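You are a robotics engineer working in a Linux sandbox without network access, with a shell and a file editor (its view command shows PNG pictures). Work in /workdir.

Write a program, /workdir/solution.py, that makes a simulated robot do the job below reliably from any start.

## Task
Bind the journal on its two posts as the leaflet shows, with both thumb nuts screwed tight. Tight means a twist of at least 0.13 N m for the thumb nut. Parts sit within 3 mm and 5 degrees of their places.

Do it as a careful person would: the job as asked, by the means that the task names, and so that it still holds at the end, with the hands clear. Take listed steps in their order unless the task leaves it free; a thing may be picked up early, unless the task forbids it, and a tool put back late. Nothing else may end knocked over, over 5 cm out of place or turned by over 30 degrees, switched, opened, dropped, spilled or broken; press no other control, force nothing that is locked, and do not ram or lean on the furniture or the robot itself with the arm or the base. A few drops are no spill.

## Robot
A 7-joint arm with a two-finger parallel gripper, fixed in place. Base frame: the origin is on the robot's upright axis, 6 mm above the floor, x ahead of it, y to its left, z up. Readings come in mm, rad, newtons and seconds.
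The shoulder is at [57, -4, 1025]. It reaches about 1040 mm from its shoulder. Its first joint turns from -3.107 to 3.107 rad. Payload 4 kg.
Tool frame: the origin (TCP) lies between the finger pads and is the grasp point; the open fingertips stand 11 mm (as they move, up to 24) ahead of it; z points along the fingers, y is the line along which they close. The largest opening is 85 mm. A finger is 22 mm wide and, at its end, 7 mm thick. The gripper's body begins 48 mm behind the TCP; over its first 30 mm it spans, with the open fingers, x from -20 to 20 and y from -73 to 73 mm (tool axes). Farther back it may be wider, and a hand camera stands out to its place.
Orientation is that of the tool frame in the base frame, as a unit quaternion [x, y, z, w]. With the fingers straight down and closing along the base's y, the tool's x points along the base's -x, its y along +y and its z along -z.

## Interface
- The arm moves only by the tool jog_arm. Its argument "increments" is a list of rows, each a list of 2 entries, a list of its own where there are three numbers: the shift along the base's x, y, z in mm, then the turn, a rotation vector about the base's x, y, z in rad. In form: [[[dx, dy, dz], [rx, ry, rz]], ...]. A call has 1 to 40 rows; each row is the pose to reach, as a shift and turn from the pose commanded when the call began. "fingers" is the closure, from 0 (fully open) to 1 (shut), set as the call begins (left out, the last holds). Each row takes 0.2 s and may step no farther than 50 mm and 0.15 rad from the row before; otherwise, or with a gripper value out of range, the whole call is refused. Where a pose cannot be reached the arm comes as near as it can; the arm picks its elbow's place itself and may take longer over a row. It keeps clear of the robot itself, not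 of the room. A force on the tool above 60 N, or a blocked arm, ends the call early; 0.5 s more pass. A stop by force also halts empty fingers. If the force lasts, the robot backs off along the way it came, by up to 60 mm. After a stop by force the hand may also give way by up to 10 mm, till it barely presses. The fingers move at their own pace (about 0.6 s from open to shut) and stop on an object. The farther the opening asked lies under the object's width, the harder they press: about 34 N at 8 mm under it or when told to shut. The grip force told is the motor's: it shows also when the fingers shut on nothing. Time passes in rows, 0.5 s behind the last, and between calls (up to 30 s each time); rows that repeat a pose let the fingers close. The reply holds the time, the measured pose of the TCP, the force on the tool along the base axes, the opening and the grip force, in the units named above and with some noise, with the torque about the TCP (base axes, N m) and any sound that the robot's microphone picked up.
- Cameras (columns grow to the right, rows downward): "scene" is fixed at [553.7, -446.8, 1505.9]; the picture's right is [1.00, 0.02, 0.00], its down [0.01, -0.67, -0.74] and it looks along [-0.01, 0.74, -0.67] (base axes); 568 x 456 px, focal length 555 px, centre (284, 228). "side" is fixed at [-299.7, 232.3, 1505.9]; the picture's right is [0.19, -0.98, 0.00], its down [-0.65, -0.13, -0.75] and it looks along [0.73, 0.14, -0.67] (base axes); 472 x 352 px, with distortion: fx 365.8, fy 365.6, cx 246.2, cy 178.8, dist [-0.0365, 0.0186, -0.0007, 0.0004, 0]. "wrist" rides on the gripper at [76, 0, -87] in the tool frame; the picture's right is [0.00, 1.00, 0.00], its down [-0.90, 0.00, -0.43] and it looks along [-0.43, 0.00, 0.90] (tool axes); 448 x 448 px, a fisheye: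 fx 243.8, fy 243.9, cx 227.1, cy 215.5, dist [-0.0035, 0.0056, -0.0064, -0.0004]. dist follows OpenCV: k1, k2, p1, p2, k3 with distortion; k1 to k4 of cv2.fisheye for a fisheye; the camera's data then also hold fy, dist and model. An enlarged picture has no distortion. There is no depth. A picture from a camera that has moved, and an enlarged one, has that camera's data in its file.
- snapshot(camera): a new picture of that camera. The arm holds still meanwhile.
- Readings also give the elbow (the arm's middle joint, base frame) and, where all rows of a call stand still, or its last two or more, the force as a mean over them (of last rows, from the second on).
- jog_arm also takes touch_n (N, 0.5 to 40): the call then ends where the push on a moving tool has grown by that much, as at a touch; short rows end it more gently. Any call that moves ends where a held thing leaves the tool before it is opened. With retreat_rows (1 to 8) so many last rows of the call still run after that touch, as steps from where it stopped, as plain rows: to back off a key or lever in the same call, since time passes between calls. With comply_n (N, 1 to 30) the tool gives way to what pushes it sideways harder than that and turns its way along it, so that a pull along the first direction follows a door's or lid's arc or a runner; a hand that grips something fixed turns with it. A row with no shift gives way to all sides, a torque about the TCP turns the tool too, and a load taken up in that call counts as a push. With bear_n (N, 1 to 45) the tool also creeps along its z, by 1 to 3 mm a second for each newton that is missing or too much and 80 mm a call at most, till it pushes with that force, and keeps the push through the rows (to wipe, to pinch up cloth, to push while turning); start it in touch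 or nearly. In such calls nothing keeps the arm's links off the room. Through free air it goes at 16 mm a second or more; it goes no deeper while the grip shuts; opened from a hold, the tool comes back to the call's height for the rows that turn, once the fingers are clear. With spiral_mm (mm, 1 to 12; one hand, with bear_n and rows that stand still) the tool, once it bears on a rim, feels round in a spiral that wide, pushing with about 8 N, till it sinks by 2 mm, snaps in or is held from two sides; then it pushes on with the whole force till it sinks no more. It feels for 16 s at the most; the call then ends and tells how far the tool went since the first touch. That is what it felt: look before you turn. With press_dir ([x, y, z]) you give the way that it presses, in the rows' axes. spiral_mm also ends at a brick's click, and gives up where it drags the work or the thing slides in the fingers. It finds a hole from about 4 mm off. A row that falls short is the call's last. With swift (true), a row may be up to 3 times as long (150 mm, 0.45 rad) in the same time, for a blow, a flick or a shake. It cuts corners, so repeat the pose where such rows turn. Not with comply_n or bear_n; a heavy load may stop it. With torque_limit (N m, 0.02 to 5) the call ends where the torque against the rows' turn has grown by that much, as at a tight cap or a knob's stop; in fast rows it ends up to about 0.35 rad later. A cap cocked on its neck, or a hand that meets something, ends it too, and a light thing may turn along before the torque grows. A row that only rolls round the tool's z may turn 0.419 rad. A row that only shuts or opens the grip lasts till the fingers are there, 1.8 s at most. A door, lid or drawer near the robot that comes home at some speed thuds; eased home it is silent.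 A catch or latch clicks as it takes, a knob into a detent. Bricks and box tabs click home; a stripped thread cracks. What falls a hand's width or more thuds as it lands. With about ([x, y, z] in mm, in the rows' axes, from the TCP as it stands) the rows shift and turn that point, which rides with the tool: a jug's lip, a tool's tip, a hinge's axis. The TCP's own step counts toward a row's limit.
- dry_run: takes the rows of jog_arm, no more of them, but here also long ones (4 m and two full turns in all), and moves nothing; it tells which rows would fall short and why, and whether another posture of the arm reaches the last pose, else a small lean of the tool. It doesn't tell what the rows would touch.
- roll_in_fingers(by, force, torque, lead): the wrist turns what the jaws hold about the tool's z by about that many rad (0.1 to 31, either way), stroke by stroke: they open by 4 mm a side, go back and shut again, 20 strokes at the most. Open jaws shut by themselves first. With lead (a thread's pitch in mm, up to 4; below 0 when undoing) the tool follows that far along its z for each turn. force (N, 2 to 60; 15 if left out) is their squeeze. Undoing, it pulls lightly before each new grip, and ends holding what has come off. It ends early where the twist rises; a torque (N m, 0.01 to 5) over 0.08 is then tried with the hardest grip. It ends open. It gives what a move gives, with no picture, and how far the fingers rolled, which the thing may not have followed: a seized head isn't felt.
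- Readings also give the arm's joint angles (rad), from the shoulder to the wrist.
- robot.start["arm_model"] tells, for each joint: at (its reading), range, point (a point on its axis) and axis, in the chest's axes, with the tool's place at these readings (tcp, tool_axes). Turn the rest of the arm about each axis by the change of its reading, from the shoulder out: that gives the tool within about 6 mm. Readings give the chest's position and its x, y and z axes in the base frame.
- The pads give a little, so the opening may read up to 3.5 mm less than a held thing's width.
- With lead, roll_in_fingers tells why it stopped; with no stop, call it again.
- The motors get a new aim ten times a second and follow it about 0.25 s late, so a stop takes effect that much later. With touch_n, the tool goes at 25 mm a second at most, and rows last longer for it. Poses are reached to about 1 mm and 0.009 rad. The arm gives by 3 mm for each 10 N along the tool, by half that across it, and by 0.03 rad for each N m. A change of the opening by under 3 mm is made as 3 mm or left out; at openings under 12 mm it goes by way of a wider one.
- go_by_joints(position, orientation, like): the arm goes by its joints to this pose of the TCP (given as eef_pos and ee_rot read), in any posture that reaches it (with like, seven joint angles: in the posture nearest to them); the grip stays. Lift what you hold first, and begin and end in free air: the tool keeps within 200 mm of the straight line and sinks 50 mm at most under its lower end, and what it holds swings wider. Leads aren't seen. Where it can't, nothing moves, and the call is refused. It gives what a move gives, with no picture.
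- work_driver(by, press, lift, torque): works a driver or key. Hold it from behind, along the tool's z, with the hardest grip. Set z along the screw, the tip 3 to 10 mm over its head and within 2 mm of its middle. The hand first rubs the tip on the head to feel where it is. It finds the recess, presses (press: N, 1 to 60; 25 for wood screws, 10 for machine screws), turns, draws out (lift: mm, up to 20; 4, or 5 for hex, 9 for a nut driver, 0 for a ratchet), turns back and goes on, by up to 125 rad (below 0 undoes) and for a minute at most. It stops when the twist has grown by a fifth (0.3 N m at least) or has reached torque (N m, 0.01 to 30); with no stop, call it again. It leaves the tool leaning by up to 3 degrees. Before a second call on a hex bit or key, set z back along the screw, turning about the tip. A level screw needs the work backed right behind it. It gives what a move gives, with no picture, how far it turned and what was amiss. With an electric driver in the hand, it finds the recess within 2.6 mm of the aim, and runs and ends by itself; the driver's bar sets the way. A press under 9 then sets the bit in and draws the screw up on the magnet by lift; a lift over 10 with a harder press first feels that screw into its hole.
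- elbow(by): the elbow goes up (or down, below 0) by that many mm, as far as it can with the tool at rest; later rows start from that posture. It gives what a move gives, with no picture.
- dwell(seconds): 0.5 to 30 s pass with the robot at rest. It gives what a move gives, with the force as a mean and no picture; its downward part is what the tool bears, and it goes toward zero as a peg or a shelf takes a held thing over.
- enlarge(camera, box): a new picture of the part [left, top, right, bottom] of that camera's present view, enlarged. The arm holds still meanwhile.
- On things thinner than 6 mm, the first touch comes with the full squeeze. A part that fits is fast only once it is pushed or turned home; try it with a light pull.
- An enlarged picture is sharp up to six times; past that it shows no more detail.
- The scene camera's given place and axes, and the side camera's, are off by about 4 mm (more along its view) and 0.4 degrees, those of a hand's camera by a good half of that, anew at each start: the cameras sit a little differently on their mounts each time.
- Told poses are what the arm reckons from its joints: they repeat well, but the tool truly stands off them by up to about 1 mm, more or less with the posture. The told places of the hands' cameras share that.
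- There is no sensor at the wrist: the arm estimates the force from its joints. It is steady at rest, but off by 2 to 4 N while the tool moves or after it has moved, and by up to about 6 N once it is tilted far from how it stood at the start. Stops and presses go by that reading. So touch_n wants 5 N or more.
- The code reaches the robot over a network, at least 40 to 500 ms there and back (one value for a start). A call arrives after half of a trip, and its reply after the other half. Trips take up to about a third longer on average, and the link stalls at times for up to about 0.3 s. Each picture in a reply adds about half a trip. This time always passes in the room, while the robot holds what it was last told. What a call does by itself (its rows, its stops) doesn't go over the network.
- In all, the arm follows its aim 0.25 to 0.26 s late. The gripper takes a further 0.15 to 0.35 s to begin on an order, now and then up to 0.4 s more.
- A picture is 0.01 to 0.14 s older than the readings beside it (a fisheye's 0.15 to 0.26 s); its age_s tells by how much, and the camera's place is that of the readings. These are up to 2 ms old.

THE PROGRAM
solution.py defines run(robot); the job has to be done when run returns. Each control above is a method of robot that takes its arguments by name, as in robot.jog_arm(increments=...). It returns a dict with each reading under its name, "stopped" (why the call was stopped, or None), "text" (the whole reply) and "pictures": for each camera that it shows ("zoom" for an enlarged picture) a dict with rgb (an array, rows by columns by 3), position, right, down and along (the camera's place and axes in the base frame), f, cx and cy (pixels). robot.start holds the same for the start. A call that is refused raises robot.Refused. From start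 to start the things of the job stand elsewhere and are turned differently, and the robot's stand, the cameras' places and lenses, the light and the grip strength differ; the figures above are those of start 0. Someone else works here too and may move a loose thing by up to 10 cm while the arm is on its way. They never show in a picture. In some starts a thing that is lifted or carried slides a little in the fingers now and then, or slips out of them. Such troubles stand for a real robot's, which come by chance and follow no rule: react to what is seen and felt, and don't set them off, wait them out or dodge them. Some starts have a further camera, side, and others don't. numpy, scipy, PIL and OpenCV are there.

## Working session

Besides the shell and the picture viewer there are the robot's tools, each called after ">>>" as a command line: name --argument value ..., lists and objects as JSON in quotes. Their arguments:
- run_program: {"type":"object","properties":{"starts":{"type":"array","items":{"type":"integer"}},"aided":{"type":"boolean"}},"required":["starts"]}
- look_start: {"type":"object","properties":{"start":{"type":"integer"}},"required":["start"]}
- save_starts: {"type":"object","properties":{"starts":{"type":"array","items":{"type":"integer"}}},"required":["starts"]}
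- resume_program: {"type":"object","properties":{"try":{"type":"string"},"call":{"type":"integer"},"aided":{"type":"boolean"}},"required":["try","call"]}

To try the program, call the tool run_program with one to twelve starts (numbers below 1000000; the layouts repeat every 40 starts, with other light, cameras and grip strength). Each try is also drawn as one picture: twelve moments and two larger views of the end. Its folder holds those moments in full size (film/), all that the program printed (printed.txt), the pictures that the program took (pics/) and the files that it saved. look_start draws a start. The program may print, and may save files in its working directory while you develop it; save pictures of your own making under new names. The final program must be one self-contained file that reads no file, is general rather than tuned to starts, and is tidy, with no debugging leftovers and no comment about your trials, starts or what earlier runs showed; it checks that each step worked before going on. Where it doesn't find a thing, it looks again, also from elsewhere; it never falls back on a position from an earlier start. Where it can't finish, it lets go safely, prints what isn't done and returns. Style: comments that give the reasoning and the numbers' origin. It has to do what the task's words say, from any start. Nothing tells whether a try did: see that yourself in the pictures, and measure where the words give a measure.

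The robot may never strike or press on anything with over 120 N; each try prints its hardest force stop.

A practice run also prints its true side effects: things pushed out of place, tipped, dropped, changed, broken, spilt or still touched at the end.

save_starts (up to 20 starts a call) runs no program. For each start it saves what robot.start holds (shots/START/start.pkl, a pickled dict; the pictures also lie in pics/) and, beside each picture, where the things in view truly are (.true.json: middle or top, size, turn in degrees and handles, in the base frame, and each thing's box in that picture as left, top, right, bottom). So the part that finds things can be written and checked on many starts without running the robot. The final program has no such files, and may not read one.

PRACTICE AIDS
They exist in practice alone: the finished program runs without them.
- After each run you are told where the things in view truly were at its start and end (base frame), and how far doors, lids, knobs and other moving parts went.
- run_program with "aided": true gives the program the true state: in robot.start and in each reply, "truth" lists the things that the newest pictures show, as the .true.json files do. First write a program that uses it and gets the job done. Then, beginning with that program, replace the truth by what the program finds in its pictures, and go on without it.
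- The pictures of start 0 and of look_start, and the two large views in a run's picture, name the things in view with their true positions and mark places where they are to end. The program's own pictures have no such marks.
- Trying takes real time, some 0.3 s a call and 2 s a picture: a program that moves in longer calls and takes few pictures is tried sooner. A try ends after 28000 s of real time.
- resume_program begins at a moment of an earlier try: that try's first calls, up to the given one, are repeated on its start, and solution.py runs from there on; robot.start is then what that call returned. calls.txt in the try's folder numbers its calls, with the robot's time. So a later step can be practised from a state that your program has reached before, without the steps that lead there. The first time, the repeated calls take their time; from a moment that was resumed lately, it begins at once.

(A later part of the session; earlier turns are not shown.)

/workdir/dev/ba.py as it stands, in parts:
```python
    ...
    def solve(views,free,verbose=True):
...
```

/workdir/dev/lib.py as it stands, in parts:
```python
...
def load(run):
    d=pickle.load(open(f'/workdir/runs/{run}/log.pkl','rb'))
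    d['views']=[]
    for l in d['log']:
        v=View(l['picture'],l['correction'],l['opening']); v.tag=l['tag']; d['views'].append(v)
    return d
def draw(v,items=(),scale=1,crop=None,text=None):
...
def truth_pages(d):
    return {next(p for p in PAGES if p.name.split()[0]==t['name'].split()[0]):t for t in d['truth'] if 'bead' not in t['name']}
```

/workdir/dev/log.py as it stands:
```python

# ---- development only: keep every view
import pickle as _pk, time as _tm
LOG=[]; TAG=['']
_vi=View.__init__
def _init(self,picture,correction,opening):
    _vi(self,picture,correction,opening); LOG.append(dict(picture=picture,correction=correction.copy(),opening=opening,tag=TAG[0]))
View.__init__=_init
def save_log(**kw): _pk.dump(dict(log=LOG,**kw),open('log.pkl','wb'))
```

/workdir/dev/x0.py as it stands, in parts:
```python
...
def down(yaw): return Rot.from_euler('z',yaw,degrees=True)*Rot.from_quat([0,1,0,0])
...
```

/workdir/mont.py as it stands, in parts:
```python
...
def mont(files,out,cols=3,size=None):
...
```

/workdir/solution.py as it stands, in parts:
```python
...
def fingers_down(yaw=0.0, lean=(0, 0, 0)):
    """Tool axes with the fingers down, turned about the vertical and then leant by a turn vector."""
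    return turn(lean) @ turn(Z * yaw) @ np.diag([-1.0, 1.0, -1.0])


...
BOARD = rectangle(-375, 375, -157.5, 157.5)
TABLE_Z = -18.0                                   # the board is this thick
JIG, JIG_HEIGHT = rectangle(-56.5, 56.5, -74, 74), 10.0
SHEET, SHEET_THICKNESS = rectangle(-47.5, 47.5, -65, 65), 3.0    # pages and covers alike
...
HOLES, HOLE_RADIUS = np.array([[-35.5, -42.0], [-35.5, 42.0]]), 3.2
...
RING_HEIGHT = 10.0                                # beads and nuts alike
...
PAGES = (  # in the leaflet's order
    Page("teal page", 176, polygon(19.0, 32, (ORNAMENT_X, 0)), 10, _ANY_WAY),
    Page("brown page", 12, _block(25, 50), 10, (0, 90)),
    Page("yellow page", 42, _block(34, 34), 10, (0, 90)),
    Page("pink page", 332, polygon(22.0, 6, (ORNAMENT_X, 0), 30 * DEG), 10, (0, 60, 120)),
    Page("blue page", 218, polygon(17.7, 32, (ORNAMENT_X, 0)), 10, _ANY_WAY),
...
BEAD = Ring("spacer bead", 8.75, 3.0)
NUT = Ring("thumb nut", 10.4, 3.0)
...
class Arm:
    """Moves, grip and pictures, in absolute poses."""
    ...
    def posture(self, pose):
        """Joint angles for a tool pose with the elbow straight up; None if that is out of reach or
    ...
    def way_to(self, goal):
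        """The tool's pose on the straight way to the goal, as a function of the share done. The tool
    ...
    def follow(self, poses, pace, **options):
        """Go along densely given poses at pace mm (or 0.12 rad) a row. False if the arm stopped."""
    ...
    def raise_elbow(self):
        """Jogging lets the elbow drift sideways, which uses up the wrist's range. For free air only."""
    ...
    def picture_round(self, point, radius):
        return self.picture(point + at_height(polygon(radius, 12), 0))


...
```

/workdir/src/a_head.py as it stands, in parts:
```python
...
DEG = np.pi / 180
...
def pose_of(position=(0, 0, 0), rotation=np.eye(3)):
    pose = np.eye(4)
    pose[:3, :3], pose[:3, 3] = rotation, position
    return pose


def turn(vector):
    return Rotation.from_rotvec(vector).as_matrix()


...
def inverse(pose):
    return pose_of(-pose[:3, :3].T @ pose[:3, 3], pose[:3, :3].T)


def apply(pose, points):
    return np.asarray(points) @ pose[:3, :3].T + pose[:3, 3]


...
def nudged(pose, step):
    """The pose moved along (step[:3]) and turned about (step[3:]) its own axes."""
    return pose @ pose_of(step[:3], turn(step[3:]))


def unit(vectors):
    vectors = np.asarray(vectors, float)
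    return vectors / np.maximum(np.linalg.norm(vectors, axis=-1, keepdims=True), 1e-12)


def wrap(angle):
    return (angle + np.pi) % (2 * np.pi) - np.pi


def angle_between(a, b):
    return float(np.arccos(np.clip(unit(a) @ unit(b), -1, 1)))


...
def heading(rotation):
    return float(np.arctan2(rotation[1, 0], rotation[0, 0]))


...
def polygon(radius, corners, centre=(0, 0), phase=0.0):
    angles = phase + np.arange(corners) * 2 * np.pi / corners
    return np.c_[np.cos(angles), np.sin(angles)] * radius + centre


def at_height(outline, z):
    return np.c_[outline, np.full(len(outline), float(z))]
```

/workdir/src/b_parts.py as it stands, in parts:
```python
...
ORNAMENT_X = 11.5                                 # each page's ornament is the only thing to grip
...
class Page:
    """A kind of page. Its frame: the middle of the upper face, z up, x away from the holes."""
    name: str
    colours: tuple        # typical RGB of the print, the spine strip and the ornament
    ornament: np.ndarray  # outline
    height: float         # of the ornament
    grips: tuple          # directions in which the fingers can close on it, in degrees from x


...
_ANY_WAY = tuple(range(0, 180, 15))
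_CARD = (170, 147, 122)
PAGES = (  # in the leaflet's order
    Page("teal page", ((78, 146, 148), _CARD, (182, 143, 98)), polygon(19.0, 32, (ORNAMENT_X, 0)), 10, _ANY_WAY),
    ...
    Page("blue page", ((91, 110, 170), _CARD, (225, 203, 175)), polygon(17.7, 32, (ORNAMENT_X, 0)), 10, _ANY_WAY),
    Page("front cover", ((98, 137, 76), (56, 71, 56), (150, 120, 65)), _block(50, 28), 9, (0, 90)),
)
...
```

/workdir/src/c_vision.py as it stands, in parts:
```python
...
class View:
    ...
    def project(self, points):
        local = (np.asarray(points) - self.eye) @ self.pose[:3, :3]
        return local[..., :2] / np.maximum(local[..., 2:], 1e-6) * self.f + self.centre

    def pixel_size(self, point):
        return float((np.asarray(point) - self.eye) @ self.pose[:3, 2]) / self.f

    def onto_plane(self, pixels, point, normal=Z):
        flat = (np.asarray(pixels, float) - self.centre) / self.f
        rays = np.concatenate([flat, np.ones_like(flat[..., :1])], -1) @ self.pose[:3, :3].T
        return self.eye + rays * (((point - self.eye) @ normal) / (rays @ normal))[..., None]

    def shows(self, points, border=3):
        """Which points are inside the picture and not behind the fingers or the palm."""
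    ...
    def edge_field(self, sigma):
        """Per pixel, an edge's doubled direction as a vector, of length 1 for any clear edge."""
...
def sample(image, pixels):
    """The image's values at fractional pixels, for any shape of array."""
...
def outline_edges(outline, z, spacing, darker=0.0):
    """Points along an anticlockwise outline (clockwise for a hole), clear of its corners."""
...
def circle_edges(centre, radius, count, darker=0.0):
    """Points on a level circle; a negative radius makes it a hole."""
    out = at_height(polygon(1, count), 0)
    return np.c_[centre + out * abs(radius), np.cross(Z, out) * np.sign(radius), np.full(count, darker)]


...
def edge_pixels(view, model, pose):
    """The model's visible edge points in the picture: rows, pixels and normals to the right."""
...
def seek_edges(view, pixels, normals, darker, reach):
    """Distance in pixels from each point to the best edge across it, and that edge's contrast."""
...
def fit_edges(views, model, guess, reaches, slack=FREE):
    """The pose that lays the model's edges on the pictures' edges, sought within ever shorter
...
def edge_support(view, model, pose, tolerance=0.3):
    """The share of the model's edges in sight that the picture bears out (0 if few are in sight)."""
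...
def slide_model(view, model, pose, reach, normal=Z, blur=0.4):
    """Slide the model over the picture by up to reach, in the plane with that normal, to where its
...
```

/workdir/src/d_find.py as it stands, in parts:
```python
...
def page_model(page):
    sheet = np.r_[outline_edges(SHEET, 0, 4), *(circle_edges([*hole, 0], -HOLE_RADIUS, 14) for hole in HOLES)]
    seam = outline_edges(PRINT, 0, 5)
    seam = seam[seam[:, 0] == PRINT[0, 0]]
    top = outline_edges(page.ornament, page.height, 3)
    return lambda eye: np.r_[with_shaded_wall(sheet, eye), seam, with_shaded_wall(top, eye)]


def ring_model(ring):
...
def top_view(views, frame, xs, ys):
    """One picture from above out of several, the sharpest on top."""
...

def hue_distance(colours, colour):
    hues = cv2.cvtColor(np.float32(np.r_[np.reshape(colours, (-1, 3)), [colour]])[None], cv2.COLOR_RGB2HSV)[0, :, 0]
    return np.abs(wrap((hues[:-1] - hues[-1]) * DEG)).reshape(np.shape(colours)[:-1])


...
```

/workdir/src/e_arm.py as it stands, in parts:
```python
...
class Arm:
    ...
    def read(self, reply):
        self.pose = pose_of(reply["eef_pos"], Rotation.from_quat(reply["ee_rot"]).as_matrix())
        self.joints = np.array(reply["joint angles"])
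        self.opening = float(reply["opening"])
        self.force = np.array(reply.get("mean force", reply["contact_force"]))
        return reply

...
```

```bash
cd /workdir && python3 - <<'EOF'
s=open('src/d_find.py').read()
s=s[:s.index("def hue_distance")]
s+='''def likeness(colours, colour):
    """1 for the same colour. Between starts, brightness shifts by half and colour ratios by a third."""
    ratios = np.log((np.asarray(colours) + 10) / (np.asarray(colour) + 10))
    brightness = ratios.mean(-1, keepdims=True)
    return np.exp(-(brightness[..., 0] / 0.7) ** 2 - (((ratios - brightness) / 0.3) ** 2).sum(-1))


def peaks(score, count, spacing):
    """The (row, column) of the highest values, at least spacing cells apart."""
    score = score.copy()
    for _ in range(count):
        row, column = np.unravel_index(score.argmax(), score.shape)
        if score[row, column] > 0:
            yield row, column
        cv2.circle(score, (int(column), int(row)), int(spacing), 0, -1)


def ornament_scores(image, cell, page):
    """How much each place in a picture from above looks like the ornament amid the page's print."""
    steps = np.arange(-int(36 / cell), int(36 / cell) + 1) * cell
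    distance = np.hypot(*np.meshgrid(steps, steps))
    middle, around = np.float32(distance < 14), np.float32((distance > 24) & (distance < 34))
    printed, ornament = (likeness(image, colour) for colour in page.colours)
    return (cv2.filter2D(printed, -1, around / around.sum())
            * np.sqrt(cv2.filter2D(np.clip(ornament - printed, 0, 1), -1, middle / middle.sum()).clip(0)))


def search_page(view, page, ornament, reach):
    """The page's pose and its support, from the rough place of its ornament alone."""
    model = page_model(page)
    tilts = [np.zeros(3), *at_height(polygon(15 * DEG, 6), 0)]  # as when it leans on the board's edge
    trials = []
    for tilt, yaw in itertools.product(tilts, np.arange(0, 360, 8) * DEG):
        rotation = turn(tilt) @ turn(Z * yaw)
        pose = pose_of(ornament - rotation @ [ORNAMENT_X, 0, page.height], rotation)
        trials.append(slide_model(view, model, pose, reach, blur=2.0))
    trials.sort(key=lambda trial: -trial[0])
    return max((fit_page(view, page, pose, (6, 4, 2.5, 1.5, 1)) for _, pose in trials[:8]), key=lambda fit: fit[0])


def fit_page(view, page, guess, reaches):
    model = page_model(page)
    pose = fit_edges([view], model, guess, reaches, np.array([9, 9, 9, 0.1, 0.1, 0.1]))
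    return edge_support(view, model, pose, 0.5), pose
'''
open('src/d_find.py','w').write(s)
s=open('src/b_parts.py').read()
s=s.replace("_CARD = (170, 147, 122)\n","").replace(" _CARD,","").replace(" (56, 71, 56),","").replace("of the print, the spine strip and the ornament","of the print and of the ornament")
open('src/b_parts.py','w').write(s)
EOF
cat > /tmp/t.py <<'EOF'
from dev.lib import *
xs=np.arange(-500,500,3.); ys=np.arange(-230,260,3.)
ims=[]
for s in (0,1,3,4,9,10,11,12,13,16):
    d=load(f'011_start{s}'); B=d['B']
    t0=time.time()
    F=nudged(B,[0,0,13,0,0,0])
    im=top_view([v for v in d['views'] if v.tag=='tile'],F,xs,ys)
    out=[]
    for v,(p,t) in zip([v for v in d['views'] if v.tag=='page'],truth_pages(d).items()):
        sc=ornament_scores(im,3,p); c=list(peaks(sc,2,13)); tp=np.array(t['centre'])
        o=apply(F,[xs[c[0][1]],ys[c[0][0]],0])
        sup,f=search_page(v,p,o,8)
        out.append('%2.0f %.2f/%.2f s%.2f e%.0f %2.0f t%2.0f/%d'%(np.hypot(*(o-tp)[:2]),sc[c[0]],sc[c[1]],sup,np.hypot(*(f[:3,3]-tp)[:2]),wrap(heading(f)-t['yaw']*DEG)/DEG,angle_between(f[:3,2],Z)/DEG,t['tilt']))
        if sup<.75: ims.append(draw(v,[(page_model(p),f)],text=str(s)))
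    print('%2d'%s,' | '.join(out),'%.1fs'%(time.time()-t0))
mont.mont(ims[:12],'/tmp/a.png',4,400)
EOF
python3 /tmp/t.py
```

```text
 0 18 0.65/0.24 s0.81 e3 -0 t 0/0 | 11 0.62/0.41 s0.89 e4 -1 t 0/0 | 13 0.61/0.23 s0.87 e2 -0 t 0/0 |  5 0.69/0.17 s0.99 e3 -0 t 0/0 | 14 0.76/0.34 s0.97 e3 -0 t 0/0 |  8 0.57/0.13 s0.94 e3 -0 t 0/0 3.8s
 1  5 0.32/0.19 s0.89 e2  1 t14/14 | 14 0.60/0.39 s1.00 e3 -0 t 0/0 | 15 0.63/0.15 s0.88 e1  1 t 0/0 | 16 0.45/0.14 s0.90 e1 -0 t 0/0 | 16 0.56/0.23 s0.95 e2  1 t 0/0 | 16 0.50/0.19 s0.90 e2  1 t 0/0 3.8s
 3  6 0.43/0.21 s0.90 e2 -0 t17/17 | 12 0.66/0.40 s0.82 e3 -0 t 0/0 | 13 0.50/0.19 s0.93 e1 -0 t 0/0 | 16 0.71/0.14 s0.92 e3 -0 t13/13 | 14 0.69/0.31 s0.98 e1 -0 t 0/0 |  9 0.62/0.22 s0.96 e2 -0 t 0/0 3.7s
 4 16 0.65/0.20 s0.99 e2 -0 t 0/0 | 16 0.62/0.33 s0.97 e2 -1 t 0/0 | 13 0.61/0.23 s0.88 e1  0 t 0/0 |  2 0.49/0.20 s1.00 e1 -0 t14/14 | 14 0.73/0.34 s0.97 e1  0 t 0/0 | 10 0.55/0.18 s0.87 e1 -0 t 0/0 3.9s
 9  7 0.49/0.19 s0.92 e2 -0 t13/13 | 12 0.48/0.27 s0.99 e2 -0 t 0/0 | 12 0.55/0.15 s0.88 e1  0 t 0/0 |  8 0.47/0.17 s0.98 e0  0 t 0/0 | 13 0.50/0.18 s0.98 e1  0 t 0/0 | 15 0.53/0.26 s0.93 e1  0 t 0/0 4.0s
10  9 0.42/0.24 s0.93 e1  0 t 0/0 |  9 0.64/0.27 s0.91 e1 -0 t 0/0 | 13 0.55/0.17 s0.89 e0  0 t 0/0 | 15 0.78/0.24 s0.96 e1  0 t 0/0 | 13 0.58/0.24 s0.96 e1  0 t 0/0 |  9 0.63/0.23 s0.98 e1 -0 t 0/0 3.6s
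11  8 0.63/0.33 s0.92 e1 -0 t 0/0 | 10 0.70/0.45 s0.83 e2  0 t 0/0 | 12 0.58/0.20 s0.91 e2 -0 t 0/0 | 16 0.66/0.14 s0.92 e1  0 t 0/0 | 16 0.68/0.30 s0.97 e2 -0 t 0/0 |  8 0.66/0.27 s0.97 e1  0 t 1/0 4.0s
12  8 0.68/0.29 s0.97 e0  0 t11/11 | 15 0.72/0.35 s0.84 e3 -1 t11/12 | 13 0.53/0.17 s0.89 e0 -1 t 0/0 |  5 0.51/0.24 s1.00 e1  0 t18/18 | 14 0.75/0.33 s0.96 e1 -0 t 0/0 |  8 0.56/0.22 s0.91 e0 -0 t 0/0 4.1s
13 17 0.63/0.27 s0.84 e2 -0 t11/11 | 16 0.69/0.40 s0.99 e2 -0 t 0/0 | 12 0.46/0.20 s0.90 e1 -0 t 0/0 | 16 0.66/0.14 s0.90 e3  0 t11/11 | 16 0.66/0.32 s0.98 e1 -0 t 0/0 | 15 0.69/0.17 s0.93 e1 -0 t 0/0 3.8s
16 11 0.38/0.20 s0.69 e4 -0 t17/18 | 10 0.57/0.29 s0.99 e2  1 t 0/0 | 13 0.44/0.15 s0.90 e1  0 t 0/0 |  9 0.67/0.17 s0.95 e2  1 t 0/0 | 17 0.60/0.29 s0.96 e1  0 t 0/0 | 16 0.67/0.23 s0.94 e1  0 t 0/0 3.7s
```

```bash
cd /workdir && python3 - <<'EOF'
import json,glob,collections
c=collections.Counter()
for s in range(20):
    seen={}
    for f in glob.glob(f'shots/{s}/**/*.true.json',recursive=True):
        d=json.load(open(f)); d=d if isinstance(d,list) else d.get('things',d)
        for t in d:
            if 'bead' in t['name']: seen[tuple(t['centre'])]=t['tilt']
    print(s,len(seen),[v for v in seen.values() if 2<v<178],end='; ')
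EOF
cat >> src/d_find.py <<'EOF'


def page_kind(view, pose):
    """Which page lies at this pose, by its colours and its ornament's outline."""
    def match(page):
        middle = page.ornament.mean(0)
        spots = (at_height(polygon(32, 24, middle), 0), at_height(polygon(10, 12, middle), page.height))
        colours = [np.median(view.colours(view.project(apply(pose, points)), 2), 0) for points in spots]
        outline = edge_support(view, lambda _: outline_edges(page.ornament, page.height, 3), pose, 0.5)
        return likeness(colours[0], page.colours[0]) * np.sqrt(likeness(colours[1], page.colours[1])) * (outline + 0.1)
    return max(PAGES, key=match)


def inside(outline, points, margin=0.0):
    """Which points lie, seen from above, in a convex anticlockwise outline grown by the margin."""
    along = unit(np.roll(outline, -1, 0) - outline)
    offsets = np.asarray(points)[..., None, :2] - outline
    return (along[:, 1] * offsets[..., 0] - along[:, 0] * offsets[..., 1]).max(-1) <= margin


def blob_scores(image, cell):
    """How much a ring-sized patch differs from what lies left and right of it. The board's long
    edges, the mat and the table's grain all run along x, so they drop out."""
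    image = np.log(cv2.GaussianBlur(image, (0, 0), 1.0 / cell) + 15)
    offsets = (np.r_[-45:-12:4, 13:46:4] / cell).astype(int)
    background = np.median([np.roll(image, offset, 1) for offset in offsets], axis=0)
    differs = np.clip(np.linalg.norm(image - background, axis=2) / 0.35, 0, 1)
    return cv2.GaussianBlur(differs, (0, 0), 4 / cell) - cv2.GaussianBlur(differs, (0, 0), 12 / cell)


def seen_past_board(model, pose, board):
    """The model without what the board hides of a thing on the table."""
    to_board = inverse(board) @ pose

    def visible(eye):
        rows = model(eye)
        points, eye = apply(to_board, rows[:, :3]), apply(to_board, eye)
        crossing = points + (eye - points) * (points[:, 2:] / (points[:, 2:] - eye[2]))
        return rows[(points[:, 2] > -1) | ~inside(BOARD, crossing, 1.0)]
    return visible


def ring_evidence(view, model, pose):
    """The length of edge in mm that the model explains, less some for what it wrongly foretells."""
    rows, pixels, normals = edge_pixels(view, model, pose)
    if len(rows) < 12:
        return 0.0
    size = view.pixel_size(pose[:3, 3])
    lengths = np.linalg.norm(view.project(apply(pose, rows[:, :3] + 1.4 * rows[:, 3:6])) - pixels, axis=1) * size
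    distance, contrast = seek_edges(view, pixels, normals, rows[:, 6], max(2.0, 1.2 / size))
    doubled = np.c_[normals[:, 0] ** 2 - normals[:, 1] ** 2, 2 * normals[:, 0] * normals[:, 1]]
    aligned = (unit(sample(view.edge_field(1), pixels)) * doubled).sum(1).clip(0)
    hit = np.exp(-(distance / max(0.8, 0.4 / size)) ** 2) * np.clip(contrast / 0.08, 0, 1) * aligned
    return float(((hit - 0.3) * lengths).sum())


def search_ring(view, point, board, floors, reach):
    """The best account (evidence, ring, pose) of a ring in the direction of a point: bead or nut,
    flat or on its side, on one of the floors (heights in the board frame)."""
    trials = []
    for ring, floor, yaw in itertools.product((BEAD, NUT), floors, (None, *np.arange(0, 180, 15) * DEG)):
        rotation = board[:3, :3] if yaw is None else board[:3, :3] @ turn(Z * yaw) @ turn(Y * 90 * DEG)
        height = floor + (RING_HEIGHT / 2 if yaw is None else ring.radius)
        pose = pose_of(view.onto_plane(view.project(point), board[:3, 3] + Z * height), rotation)
        agreement, pose = slide_model(view, ring_model(ring), pose, reach, blur=0.6)
        x, y, _ = apply(inverse(board), pose[:3, 3])
        if inside(BOARD, [x, y], -1.5 if floor < 0 else 2.5) == (floor >= 0):
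            trials.append((agreement + 0.1 * (yaw is None), ring, pose))
    trials.sort(key=lambda trial: -trial[0])
    best = 0.0, None, None
    for _, ring, pose in trials[:10]:
        model = seen_past_board(ring_model(ring), pose, board)
        pose = fit_edges([view], model, pose, (1.5, 1, 0.7), resting_slack(pose))
        best = max(best, (ring_evidence(view, model, pose), ring, pose), key=lambda fit: fit[0])
    return best


def resting_slack(pose):
    """A ring at rest may slide and turn on its floor; on its side, its own x points down."""
    return np.array([3, 3, 0.1, 0.01, 0.01, 0.01] if abs(pose[2, 2]) > 0.7 else [0.1, 3, 3, 0.2, 0.01, 0.01])
EOF
cat > /tmp/t.py <<'EOF'
from dev.lib import *
xs=np.arange(-500,500,1.5); ys=np.arange(-215,235,1.5)
ims=[]
for s in (0,1,3,4,9,10,11,12,13,16):
    d=load(f'011_start{s}'); B=d['B']
    t0=time.time()
    F=nudged(B,[0,0,5,0,0,0]); tiles=[v for v in d['views'] if v.tag=='tile']
    im=top_view(tiles,F,xs,ys); sc=blob_scores(im,1.5)
    G=np.dstack(np.meshgrid(xs,ys))
    sc[inside(JIG,G,6)]=0
    kinds=[]
    for v,(p,t) in zip([v for v in d['views'] if v.tag=='page'],truth_pages(d).items()):
        sup,f=search_page(v,p,np.array(t['centre'])+turn(Z*t['yaw']*DEG)@[11.5,0,6],8); kinds.append(page_kind(v,f) is p)
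        o=apply(inverse(B),v.onto_plane(v.project(apply(f,at_height(SHEET,0))),F[:3,3]))[:,:2]
        sc[inside(o,G,2)]=0
    beads=np.array([t['centre'] for t in d['truth'] if 'bead' in t['name']])
    out=[]
    for r,c in peaks(sc,26,12):
        if sc[r,c]<0.1: break
        P=apply(F,[xs[c],ys[r],0]); v=max((v for v in tiles if v.shows(P[None],20)[0]),key=lambda v:v.f,default=None)
        if v is None: continue
        e,ring,pose=search_ring(v,P,B,(0,TABLE_Z),7)
        if ring is None: out.append('%.2f:-'%sc[r,c]); continue
        dist=np.linalg.norm(beads-pose[:3,3],axis=1).min()
        out.append('%.2f:%.0f%s%s%s'%(sc[r,c],e,'b' if ring is BEAD else 'N','' if abs(pose[2,2])>.7 else 's','(%.0f)'%dist if dist<25 else '?'))
        if e>8 and (dist>5 or e<35): ims.append(draw(v,[(seen_past_board(ring_model(ring),pose,B),pose)],3,(pose[:3,3],22),'%d %s'%(s,out[-1])))
    print('%2d'%s,all(kinds),' '.join(out),'%.1fs'%(time.time()-t0))
mont.mont(ims[:63],'/tmp/a.png',9,176)
EOF
python3 /tmp/t.py
```

```text
0 10 [90, 90]; 1 10 []; 2 10 []; 3 10 []; 4 10 []; 5 10 []; 6 10 []; 7 10 []; 8 10 []; 9 10 [90]; 10 10 []; 11 10 [90, 90]; 12 10 []; 13 10 [90]; 14 10 []; 15 10 []; 16 10 []; 17 10 []; 18 10 []; 19 10 [];  0 True 0.51:61b(2) 0.51:69b(2) 0.50:65b(2) 0.50:57b(1) 0.49:61b(2) 0.48:67b(2) 0.48:37Ns? 0.47:66b(1) 0.46:69b(3) 0.45:53N? 0.45:19bs(3) 0.41:- 0.40:2Ns? 0.40:- 0.40:- 0.39:5bs? 0.39:- 0.38:0bs? 0.38:9bs? 0.37:4bs? 0.36:- 0.36:- 0.35:- 0.34:- 0.34:- 0.34:13bs? 9.3s
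 1 True 0.52:49b(1) 0.48:46b(1) 0.48:54b(1) 0.48:- 0.47:44b(1) 0.47:49b(1) 0.46:55b(1) 0.46:46b(1) 0.45:0bs? 0.45:- 0.45:0Ns? 0.45:51b(1) 0.43:- 0.43:42N? 0.42:45N? 0.42:- 0.41:57b(1) 0.40:- 0.40:- 0.40:- 0.38:- 0.38:2N? 0.38:4bs? 0.37:3N? 0.37:11bs? 0.36:- 9.9s
 3 True 0.52:51b(1) 0.51:47b(0) 0.51:52b(1) 0.50:55b(2) 0.49:47b(1) 0.48:57b(1) 0.48:62b(2) 0.47:51b(1) 0.46:39N? 0.45:- 0.44:49b(1) 0.43:27b(1) 0.42:- 0.42:33N? 0.41:- 0.41:- 0.40:2Ns? 0.40:- 0.40:- 0.39:- 0.39:- 0.39:- 0.39:4bs? 0.38:- 0.37:2bs? 0.37:- 9.0s
 4 True 0.50:67b(1) 0.50:61b(1) 0.50:60b(1) 0.50:60b(1) 0.50:62b(1) 0.48:62b(1) 0.47:68b(1) 0.46:64b(1) 0.45:53N? 0.44:- 0.42:4bs? 0.40:- 0.40:- 0.39:- 0.39:7Ns? 0.38:5bs? 0.38:3bs? 0.38:7bs? 0.37:- 0.37:- 0.37:6Ns? 0.37:1bs(6) 0.37:- 0.36:5bs? 0.36:- 0.35:4b(5) 9.3s
 9 True 0.52:60b(0) 0.51:31bs(1) 0.50:69b(1) 0.49:65b(1) 0.49:60b(0) 0.47:61b(1) 0.47:56b(1) 0.47:41b(0) 0.46:50N? 0.46:50b(0) 0.45:- 0.44:46N? 0.40:3bs? 0.40:58b(1) 0.40:- 0.40:- 0.39:2bs? 0.39:- 0.39:- 0.38:6bs? 0.38:50N? 0.37:4Ns? 0.37:2bs? 0.37:- 0.36:7Ns? 0.35:7bs? 9.4s
10 True 0.53:52b(1) 0.52:60b(0) 0.50:62b(1) 0.50:10Ns? 0.50:65b(1) 0.49:65b(1) 0.47:65b(0) 0.46:- 0.46:62b(0) 0.46:39b(1) 0.43:52N? 0.43:72b(1) 0.42:13bs? 0.41:9Ns? 0.40:- 0.40:5bs? 0.40:- 0.40:- 0.40:60b(1) 0.39:1Ns? 0.39:- 0.38:10bs? 0.38:3bs? 0.37:- 0.36:6bs? 0.35:- 10.0s
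11 True 0.52:12Ns? 0.51:59b(1) 0.50:57b(1) 0.49:46b(1) 0.49:18bs(1) 0.47:56b(1) 0.46:71b(2) 0.46:53b(1) 0.45:62b(1) 0.43:17bs(2) 0.42:- 0.42:55N? 0.40:- 0.40:- 0.39:- 0.39:- 0.38:69b(1) 0.37:5Ns? 0.37:- 0.37:- 0.36:- 0.35:- 0.35:- 0.35:2bs? 0.34:3Ns? 0.34:2bs? 9.7s
12 True 0.55:22Ns? 0.52:66b(1) 0.51:61b(1) 0.51:68b(1) 0.50:60b(1) 0.50:66b(1) 0.49:68b(1) 0.49:60b(1) 0.47:75b(1) 0.46:65b(1) 0.44:- 0.44:57b(1) 0.43:51N? 0.41:- 0.40:3bs? 0.39:- 0.38:3bs? 0.37:- 0.37:4Ns? 0.34:1bs? 0.34:7bs? 0.34:- 0.34:7Ns? 0.33:- 0.33:- 0.32:4bs? 9.6s
13 True 0.51:64b(0) 0.51:33b(0) 0.50:64b(1) 0.50:57b(0) 0.49:53b(1) 0.47:59b(0) 0.47:58b(0) 0.46:42N? 0.45:60b(1) 0.44:62b(0) 0.43:45N? 0.41:- 0.41:- 0.40:10Ns(3) 0.40:2bs? 0.40:- 0.40:- 0.40:4bs? 0.39:- 0.39:2bs? 0.39:- 0.38:2bs? 0.38:- 0.38:7bs? 0.37:- 0.36:3bs? 9.9s
16 False 0.51:47b(1) 0.51:48b(1) 0.51:49b(1) 0.51:49b(2) 0.50:53b(1) 0.50:48b(1) 0.50:49b(0) 0.50:48b(1) 0.48:43b(1) 0.47:42b(1) 0.43:31N? 0.42:- 0.41:50N? 0.41:7b? 0.40:- 0.39:- 0.39:17bs? 0.39:6Ns? 0.39:- 0.38:- 0.37:- 0.37:2bs? 0.36:- 0.36:- 0.36:- 0.36:8bs? 9.4s
```

View /tmp/a.png

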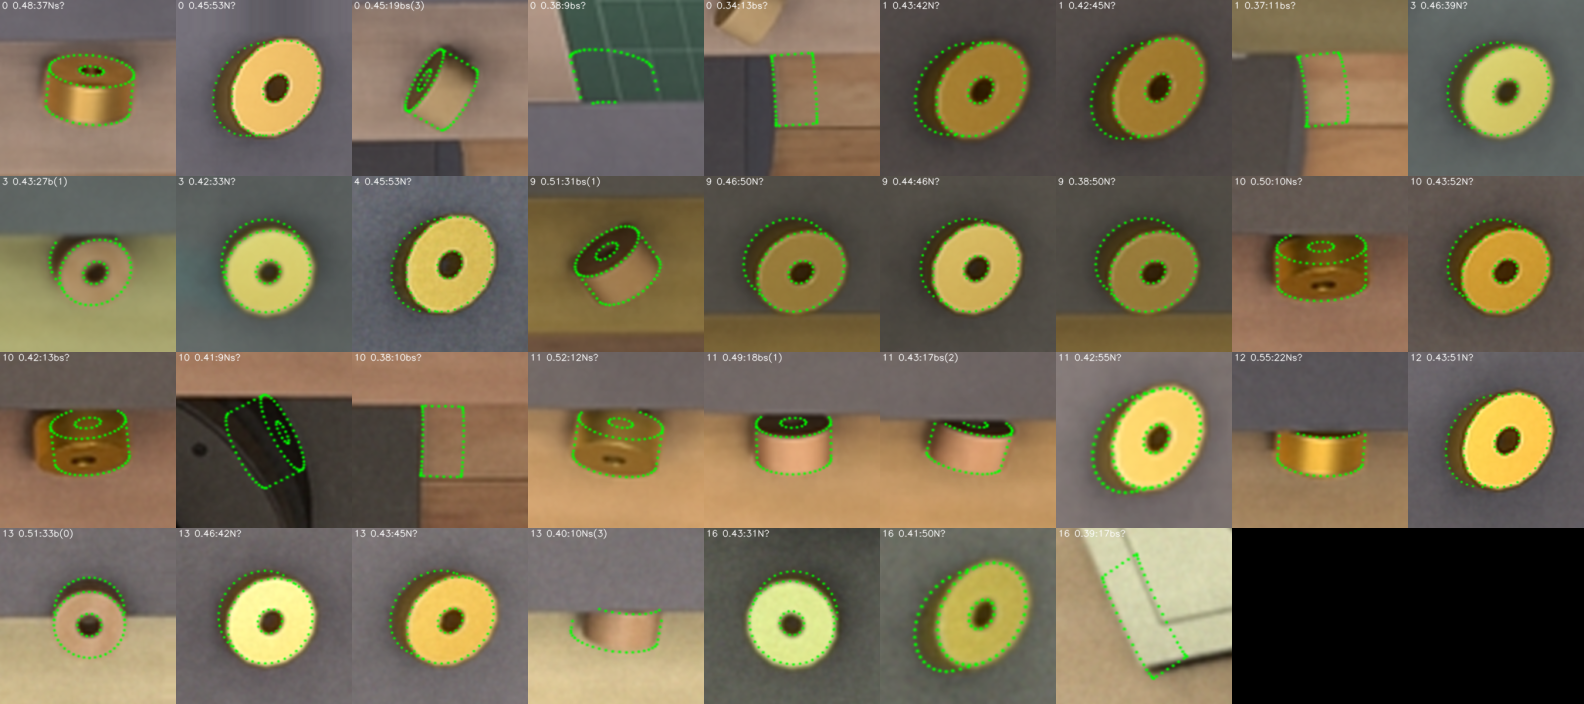

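```bash
cd /workdir && cat > dev/e6.py <<'EOF'
def run(robot):
    np.set_printoptions(precision=2,suppress=True,linewidth=200)
    arm=Arm(robot)
    def travel(goal):
        w=arm.way_to(goal); ok=arm.follow([w(s) for s in np.linspace(0,1,30)[1:]],40)
        if not ok: print('SHORT',goal[:3,3],arm.joints,arm.posture(goal))
    t=robot.start['truth'][0]['centre']
    s={850:10,789:11}[int(t[0])]
    d=_pk.load(open('/workdir/runs/011_start%d/log.pkl'%s,'rb')) if False else None
    B,arm.correction=[np.array(a) for a in SAVED[s]]
    travel(B@pose_of([0,-50,250],fingers_down(1.5*np.pi))); arm.raise_elbow()
    spots={10:[(182,-168,-8),(203,-98,5)],11:[(72,-168,-8),(230,84,5)]}[s]
    for k,p in enumerate(spots):
        TAG[0]='ring%d'%k
        for yaw,lean in ((1.5*np.pi,(0.3,0,0)),(np.pi,(0.25,0,0)),(np.pi,(0,-.3,0)),(2*np.pi,(0.2,.2,0))):
            R=fingers_down(yaw,lean)
            g=B@pose_of(np.array(p)-R@[0,0,85],R)
            if arm.posture(g) is None: continue
            travel(g); arm.picture_round(apply(B,p),25)
    TAG[0]='tip'
    travel(B@pose_of([100,0,200],fingers_down(1.5*np.pi)))
    for yaw,off in ((0,40),(0,0),(1.5*np.pi,40),(np.pi,76),(np.pi,0)):
        R=fingers_down(yaw)
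        travel(B@pose_of(np.array([-35.5,-42,82])-R@[off,0,40],R))
        for h in HOLES: arm.picture_round(apply(B,[*h,82]),10)
    save_log(B=B)
EOF
python3 - <<'EOF'
import pickle
S={s:[pickle.load(open(f'runs/011_start{s}/log.pkl','rb'))[k].tolist() for k in('B','correction')] for s in (10,11)}
open('/tmp/saved.py','w').write('SAVED=%r\n'%S)
EOF
cat src/[a-e]_*.py dev/log.py /tmp/saved.py dev/e6.py > solution.py
```

```text
(no output)
```

>>> run_program --starts '[10,11]' --aided true

```text
start 10: the program ran to its end; ended at 56 s after 36 calls; force stops 0; side effects: none; picture: runs/012_start10/film.png
truly, at the start (base frame, mm): teal journal page middle [850.0, 138.0, 768.0], turned -40.0 degrees; spacer bead middle [527.0, 144.0, 766.0], turned 99.0 degrees; spacer bead middle [789.0, 196.0, 766.0], turned 61.0 degrees; brown journal page middle [237.0, 436.0, 768.0], turned -138.0 degrees; spacer bead middle [469.0, 157.0, 748.0], turned 128.0 degrees; spacer bead middle [606.0, 154.0, 766.0], turned 151.0 degrees; yellow journal page middle [501.0, 476.0, 768.0], turned -44.0 degrees; spacer bead middle [496.0, 120.0, 748.0], turned 103.0 degrees; spacer bead middle [683.0, 129.0, 766.0], turned 134.0 degrees; pink journal page middle [707.0, 8.0, 768.0], turned 99.0 degrees; spacer bead middle [663.0, 250.0, 766.0], turned 134.0 degrees; spacer bead middle [698.0, 214.0, 766.0], turned 134.0 degrees; blue journal page middle [411.0, 569.0, 768.0], turned -45.0 degrees; spacer bead middle [718.0, 155.0, 766.0], turned -131.0 degrees; spacer bead middle [714.0, 298.0, 766.0], turned 134.0 degrees; front cover middle [421.0, 351.0, 767.0], turned -142.0 degrees
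truly, at the end (base frame, mm): teal journal page middle [850.0, 138.0, 768.0], turned -40.0 degrees; spacer bead middle [527.0, 144.0, 766.0], turned 99.0 degrees; spacer bead middle [789.0, 196.0, 766.0], turned 61.0 degrees; brown journal page middle [237.0, 436.0, 768.0], turned -138.0 degrees; spacer bead middle [469.0, 157.0, 748.0], turned 128.0 degrees; spacer bead middle [606.0, 154.0, 766.0], turned 151.0 degrees; yellow journal page middle [501.0, 476.0, 768.0], turned -44.0 degrees; spacer bead middle [496.0, 120.0, 748.0], turned 103.0 degrees; spacer bead middle [683.0, 129.0, 766.0], turned 134.0 degrees; pink journal page middle [707.0, 8.0, 768.0], turned 99.0 degrees; spacer bead middle [663.0, 250.0, 766.0], turned 134.0 degrees; spacer bead middle [698.0, 214.0, 766.0], turned 134.0 degrees; blue journal page middle [411.0, 569.0, 768.0], turned -45.0 degrees; spacer bead middle [718.0, 155.0, 766.0], turned -131.0 degrees; spacer bead middle [714.0, 298.0, 766.0], turned 134.0 degrees; front cover middle [421.0, 351.0, 767.0], turned -142.0 degrees

start 11: the program ran to its end; ended at 50 s after 31 calls; force stops 0; side effects: none; picture: runs/012_start11/film.png
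truly, at the start (base frame, mm): teal journal page middle [789.0, 88.0, 756.0], turned -21.0 degrees; spacer bead middle [450.0, 47.0, 740.0], turned 140.0 degrees; spacer bead middle [644.0, 119.0, 755.0], turned 140.0 degrees; brown journal page middle [136.0, 478.0, 756.0], turned 109.0 degrees; spacer bead middle [540.0, 164.0, 755.0], turned -126.0 degrees; spacer bead middle [321.0, 220.0, 755.0], turned 40.0 degrees; yellow journal page middle [405.0, 470.0, 756.0], turned -46.0 degrees; spacer bead middle [754.0, 232.0, 737.0], turned -96.0 degrees; spacer bead middle [524.0, 115.0, 755.0], turned 152.0 degrees; pink journal page middle [643.0, -17.0, 756.0], turned 120.0 degrees; spacer bead middle [557.0, 237.0, 755.0], turned 132.0 degrees; spacer bead middle [718.0, 201.0, 755.0], turned 80.0 degrees; blue journal page middle [318.0, 567.0, 756.0], turned -47.0 degrees; spacer bead middle [486.0, 9.0, 740.0], turned 129.0 degrees; spacer bead middle [609.0, 283.0, 755.0], turned 132.0 degrees; front cover middle [273.0, 322.0, 756.0], turned -114.0 degrees
truly, at the end (base frame, mm): teal journal page middle [789.0, 88.0, 756.0], turned -21.0 degrees; spacer bead middle [450.0, 47.0, 740.0], turned 140.0 degrees; spacer bead middle [644.0, 119.0, 755.0], turned 140.0 degrees; brown journal page middle [136.0, 478.0, 756.0], turned 109.0 degrees; spacer bead middle [540.0, 164.0, 755.0], turned -126.0 degrees; spacer bead middle [321.0, 220.0, 755.0], turned 40.0 degrees; yellow journal page middle [405.0, 470.0, 756.0], turned -46.0 degrees; spacer bead middle [754.0, 232.0, 737.0], turned -96.0 degrees; spacer bead middle [524.0, 115.0, 755.0], turned 152.0 degrees; pink journal page middle [643.0, -17.0, 756.0], turned 120.0 degrees; spacer bead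 middle [557.0, 237.0, 755.0], turned 132.0 degrees; spacer bead middle [718.0, 201.0, 755.0], turned 80.0 degrees; blue journal page middle [318.0, 567.0, 756.0], turned -47.0 degrees; spacer bead middle [486.0, 9.0, 740.0], turned 129.0 degrees; spacer bead middle [609.0, 283.0, 755.0], turned 132.0 degrees; front cover middle [273.0, 322.0, 756.0], turned -114.0 degrees
```

```bash
cd /workdir && cat > /tmp/t.py <<'EOF'
from dev.lib import *
ims=[]
for s in (10,11):
    d=load(f'012_start{s}')
    ims+=[draw(v,text=v.tag) for v in d['views']]
mont.mont(ims,'/tmp/a.png',8,200)
EOF
python3 /tmp/t.py
```

```text
(no output)
```

View /tmp/a.png

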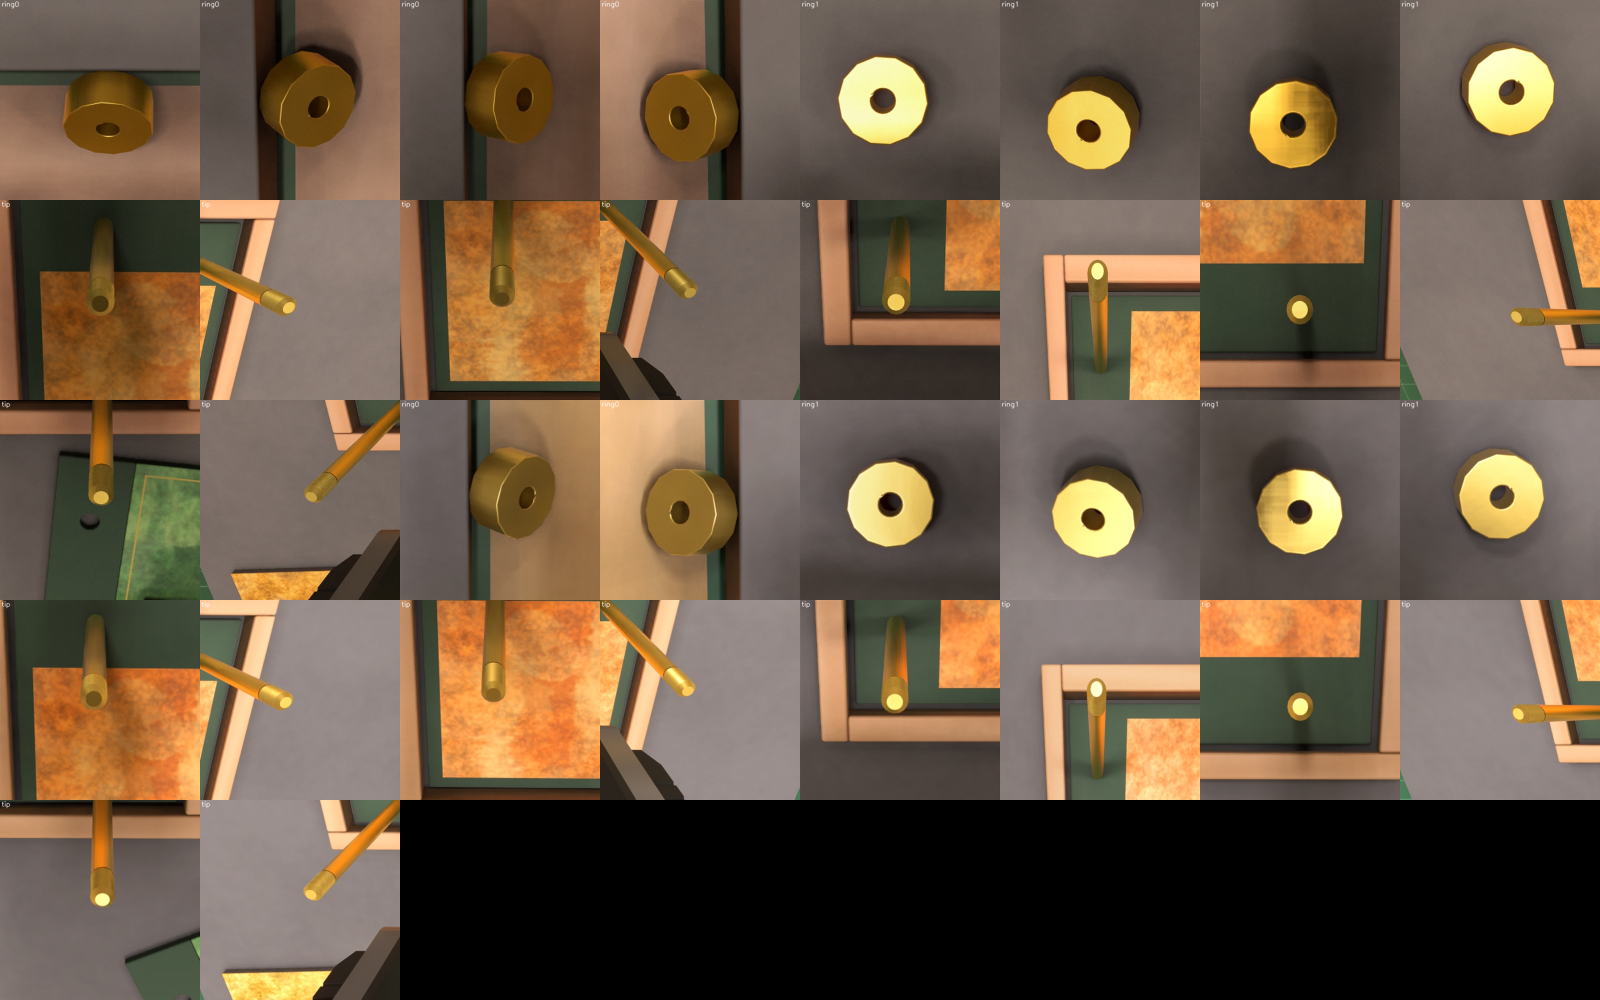

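```bash
cd /workdir && cat > /tmp/t.py <<'EOF'
from dev.lib import *
def circ(v,c,r,n=48,reach=1.2,sel=None):
    """free circle on plane through c"""
    for rc in (reach,reach/2,reach/3):
        rows=circle_edges(c,r,n)
        if sel is not None: rows=rows[sel(rows)]
        rows,px,nn=edge_pixels(v,lambda e:rows,np.eye(4))
        dd,ct=seek_edges(v,px,nn,rows[:,6],max(1.5,rc/v.pixel_size(c)))
        P=v.onto_plane(px+dd[:,None]*nn,c)
        s=least_squares(lambda p:(np.linalg.norm(P[:,:2]-p[:2],axis=1)-p[2])*np.clip(ct/.1,0,1),[*c[:2],abs(r)],loss='soft_l1',f_scale=.1).x
        c=np.r_[s[:2],c[2]]; r=s[2]*np.sign(r)
    return c,abs(r)
def tri(rays):
    A=sum(np.eye(3)-np.outer(d,d) for e,d in rays); b=sum((np.eye(3)-np.outer(d,d))@e for e,d in rays)
    p=np.linalg.solve(A,b); return p,[np.linalg.norm(np.cross(p-e,d)).round(2) for e,d in rays]
ims=[]
for s,p in ((10,(203,-98,5)),(11,(230,84,5))):
    d=load(f'012_start{s}'); B=d['B']; rays=[]
    for v in d['views']:
        if v.tag=='ring1':
            e,ring,pose=search_ring(v,apply(B,p),B,(0,),8)
            c,r=circ(v,pose[:3,3]+Z*5,10.4); cb,rb=circ(v,pose[:3,3]+Z*5,-3)
            rays.append((v.eye,unit(c-v.eye))); print(s,ring.name,'%.0f R %.2f bore %.2f'%(e,r,rb),(cb-c).round(2),'dist %.0f'%(v.eye[2]-c[2]))
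            if s==10: ims.append(draw(v,[(ring_model(NUT),pose)],2,(pose[:3,3],16)))
    q,res=tri(rays); print('top',apply(inverse(B),q),res)
    for k in (0,1):
        rays=[]
        for v in [v for v in d['views'] if v.tag=='tip'][k::2]:
            m=lambda eye: circle_edges(np.zeros(3),1.5,24)
            g=B@pose_of([*HOLES[k],82]); g=slide_model(v,m,g,3,blur=.15)[1]
            c,r=circ(v,g[:3,3],1.5,24,.5); rays.append((v.eye,unit(c-v.eye))); print('  ',apply(inverse(B),c),'%.2f'%r,end='')
            if s==10 and k==0: ims.append(draw(v,[(lambda e:np.r_[circle_edges(np.zeros(3),1.5,24),circle_edges(-Z*1,2.5,24),circle_edges(-Z*8,2.5,24)],pose_of(c))],2,(c-Z*3,8)))
        q,res=tri(rays); print('\ntip',apply(inverse(B),q),res)
d=load('012_start10'); B=d['B']
for v in d['views'][:3]: ims.append(draw(v,[],2,(apply(B,(182,-166,-8)),16)))
mont.mont(ims,'/tmp/a.png',4,300)
EOF
python3 /tmp/t.py
```

```text
10 thumb nut 38 R 10.63 bore 3.17 [ 0.01 -0.02  0.  ] dist 181
10 thumb nut 37 R 10.64 bore 3.15 [-0.01 -0.    0.  ] dist 161
10 thumb nut 31 R 10.63 bore 3.18 [0.05 0.09 0.  ] dist 181
10 thumb nut 38 R 10.61 bore 3.15 [ 0.01 -0.01  0.  ] dist 174
top [198.49 -97.08  11.22] [np.float64(0.46), np.float64(0.43), np.float64(1.02), np.float64(0.44)]
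   [-35.94 -41.84  82.  ] 1.49   [-35.88 -41.66  82.  ] 1.63   [-36.02 -41.95  82.  ] 1.49   [-35.97 -41.93  82.  ] 1.50   [-35.14 -41.92  82.  ] 1.49
tip [-35.79 -41.88  81.49] [np.float64(0.04), np.float64(0.29), np.float64(0.31), np.float64(0.19), np.float64(0.3)]
   [-35.82  42.18  82.  ] 1.49   [-36.39  41.56  82.  ] 1.49   [-36.1   41.79  82.  ] 1.50   [-36.11  41.82  82.  ] 1.49   [-35.94  41.96  82.  ] 1.49
tip [-36.05  41.97  81.82] [np.float64(0.36), np.float64(0.28), np.float64(0.12), np.float64(0.07), np.float64(0.1)]
11 thumb nut 40 R 10.59 bore 3.16 [ 0.01 -0.02  0.  ] dist 186
11 thumb nut 41 R 10.65 bore 3.09 [-0.02  0.    0.  ] dist 166
11 thumb nut 36 R 10.62 bore 3.14 [-0.06 -0.05  0.  ] dist 186
11 thumb nut 32 R 10.65 bore 3.12 [-0.02  0.01  0.  ] dist 179
top [227.4   84.18   9.29] [np.float64(0.27), np.float64(0.41), np.float64(0.38), np.float64(0.57)]
   [-36.75 -42.86  82.  ] 1.48   [-36.59 -43.16  82.  ] 1.63   [-36.56 -41.37  82.  ] 1.50   [-35.41 -42.15  82.  ] 1.50   [-35.33 -41.95  82.  ] 1.50
tip [-36.06 -42.4   80.5 ] [np.float64(0.53), np.float64(0.83), np.float64(0.77), np.float64(0.67), np.float64(0.47)]
   [-36.52  40.96  82.  ] 1.51   [-36.91  40.61  82.  ] 1.50   [-36.61  42.02  82.  ] 1.50   [-35.4   41.24  82.  ] 1.50   [-35.21  41.81  82.  ] 1.51
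tip [-35.98  42.26  80.4 ] [np.float64(0.24), np.float64(0.56), np.float64(0.7), np.float64(0.56), np.float64(0.49)]
```

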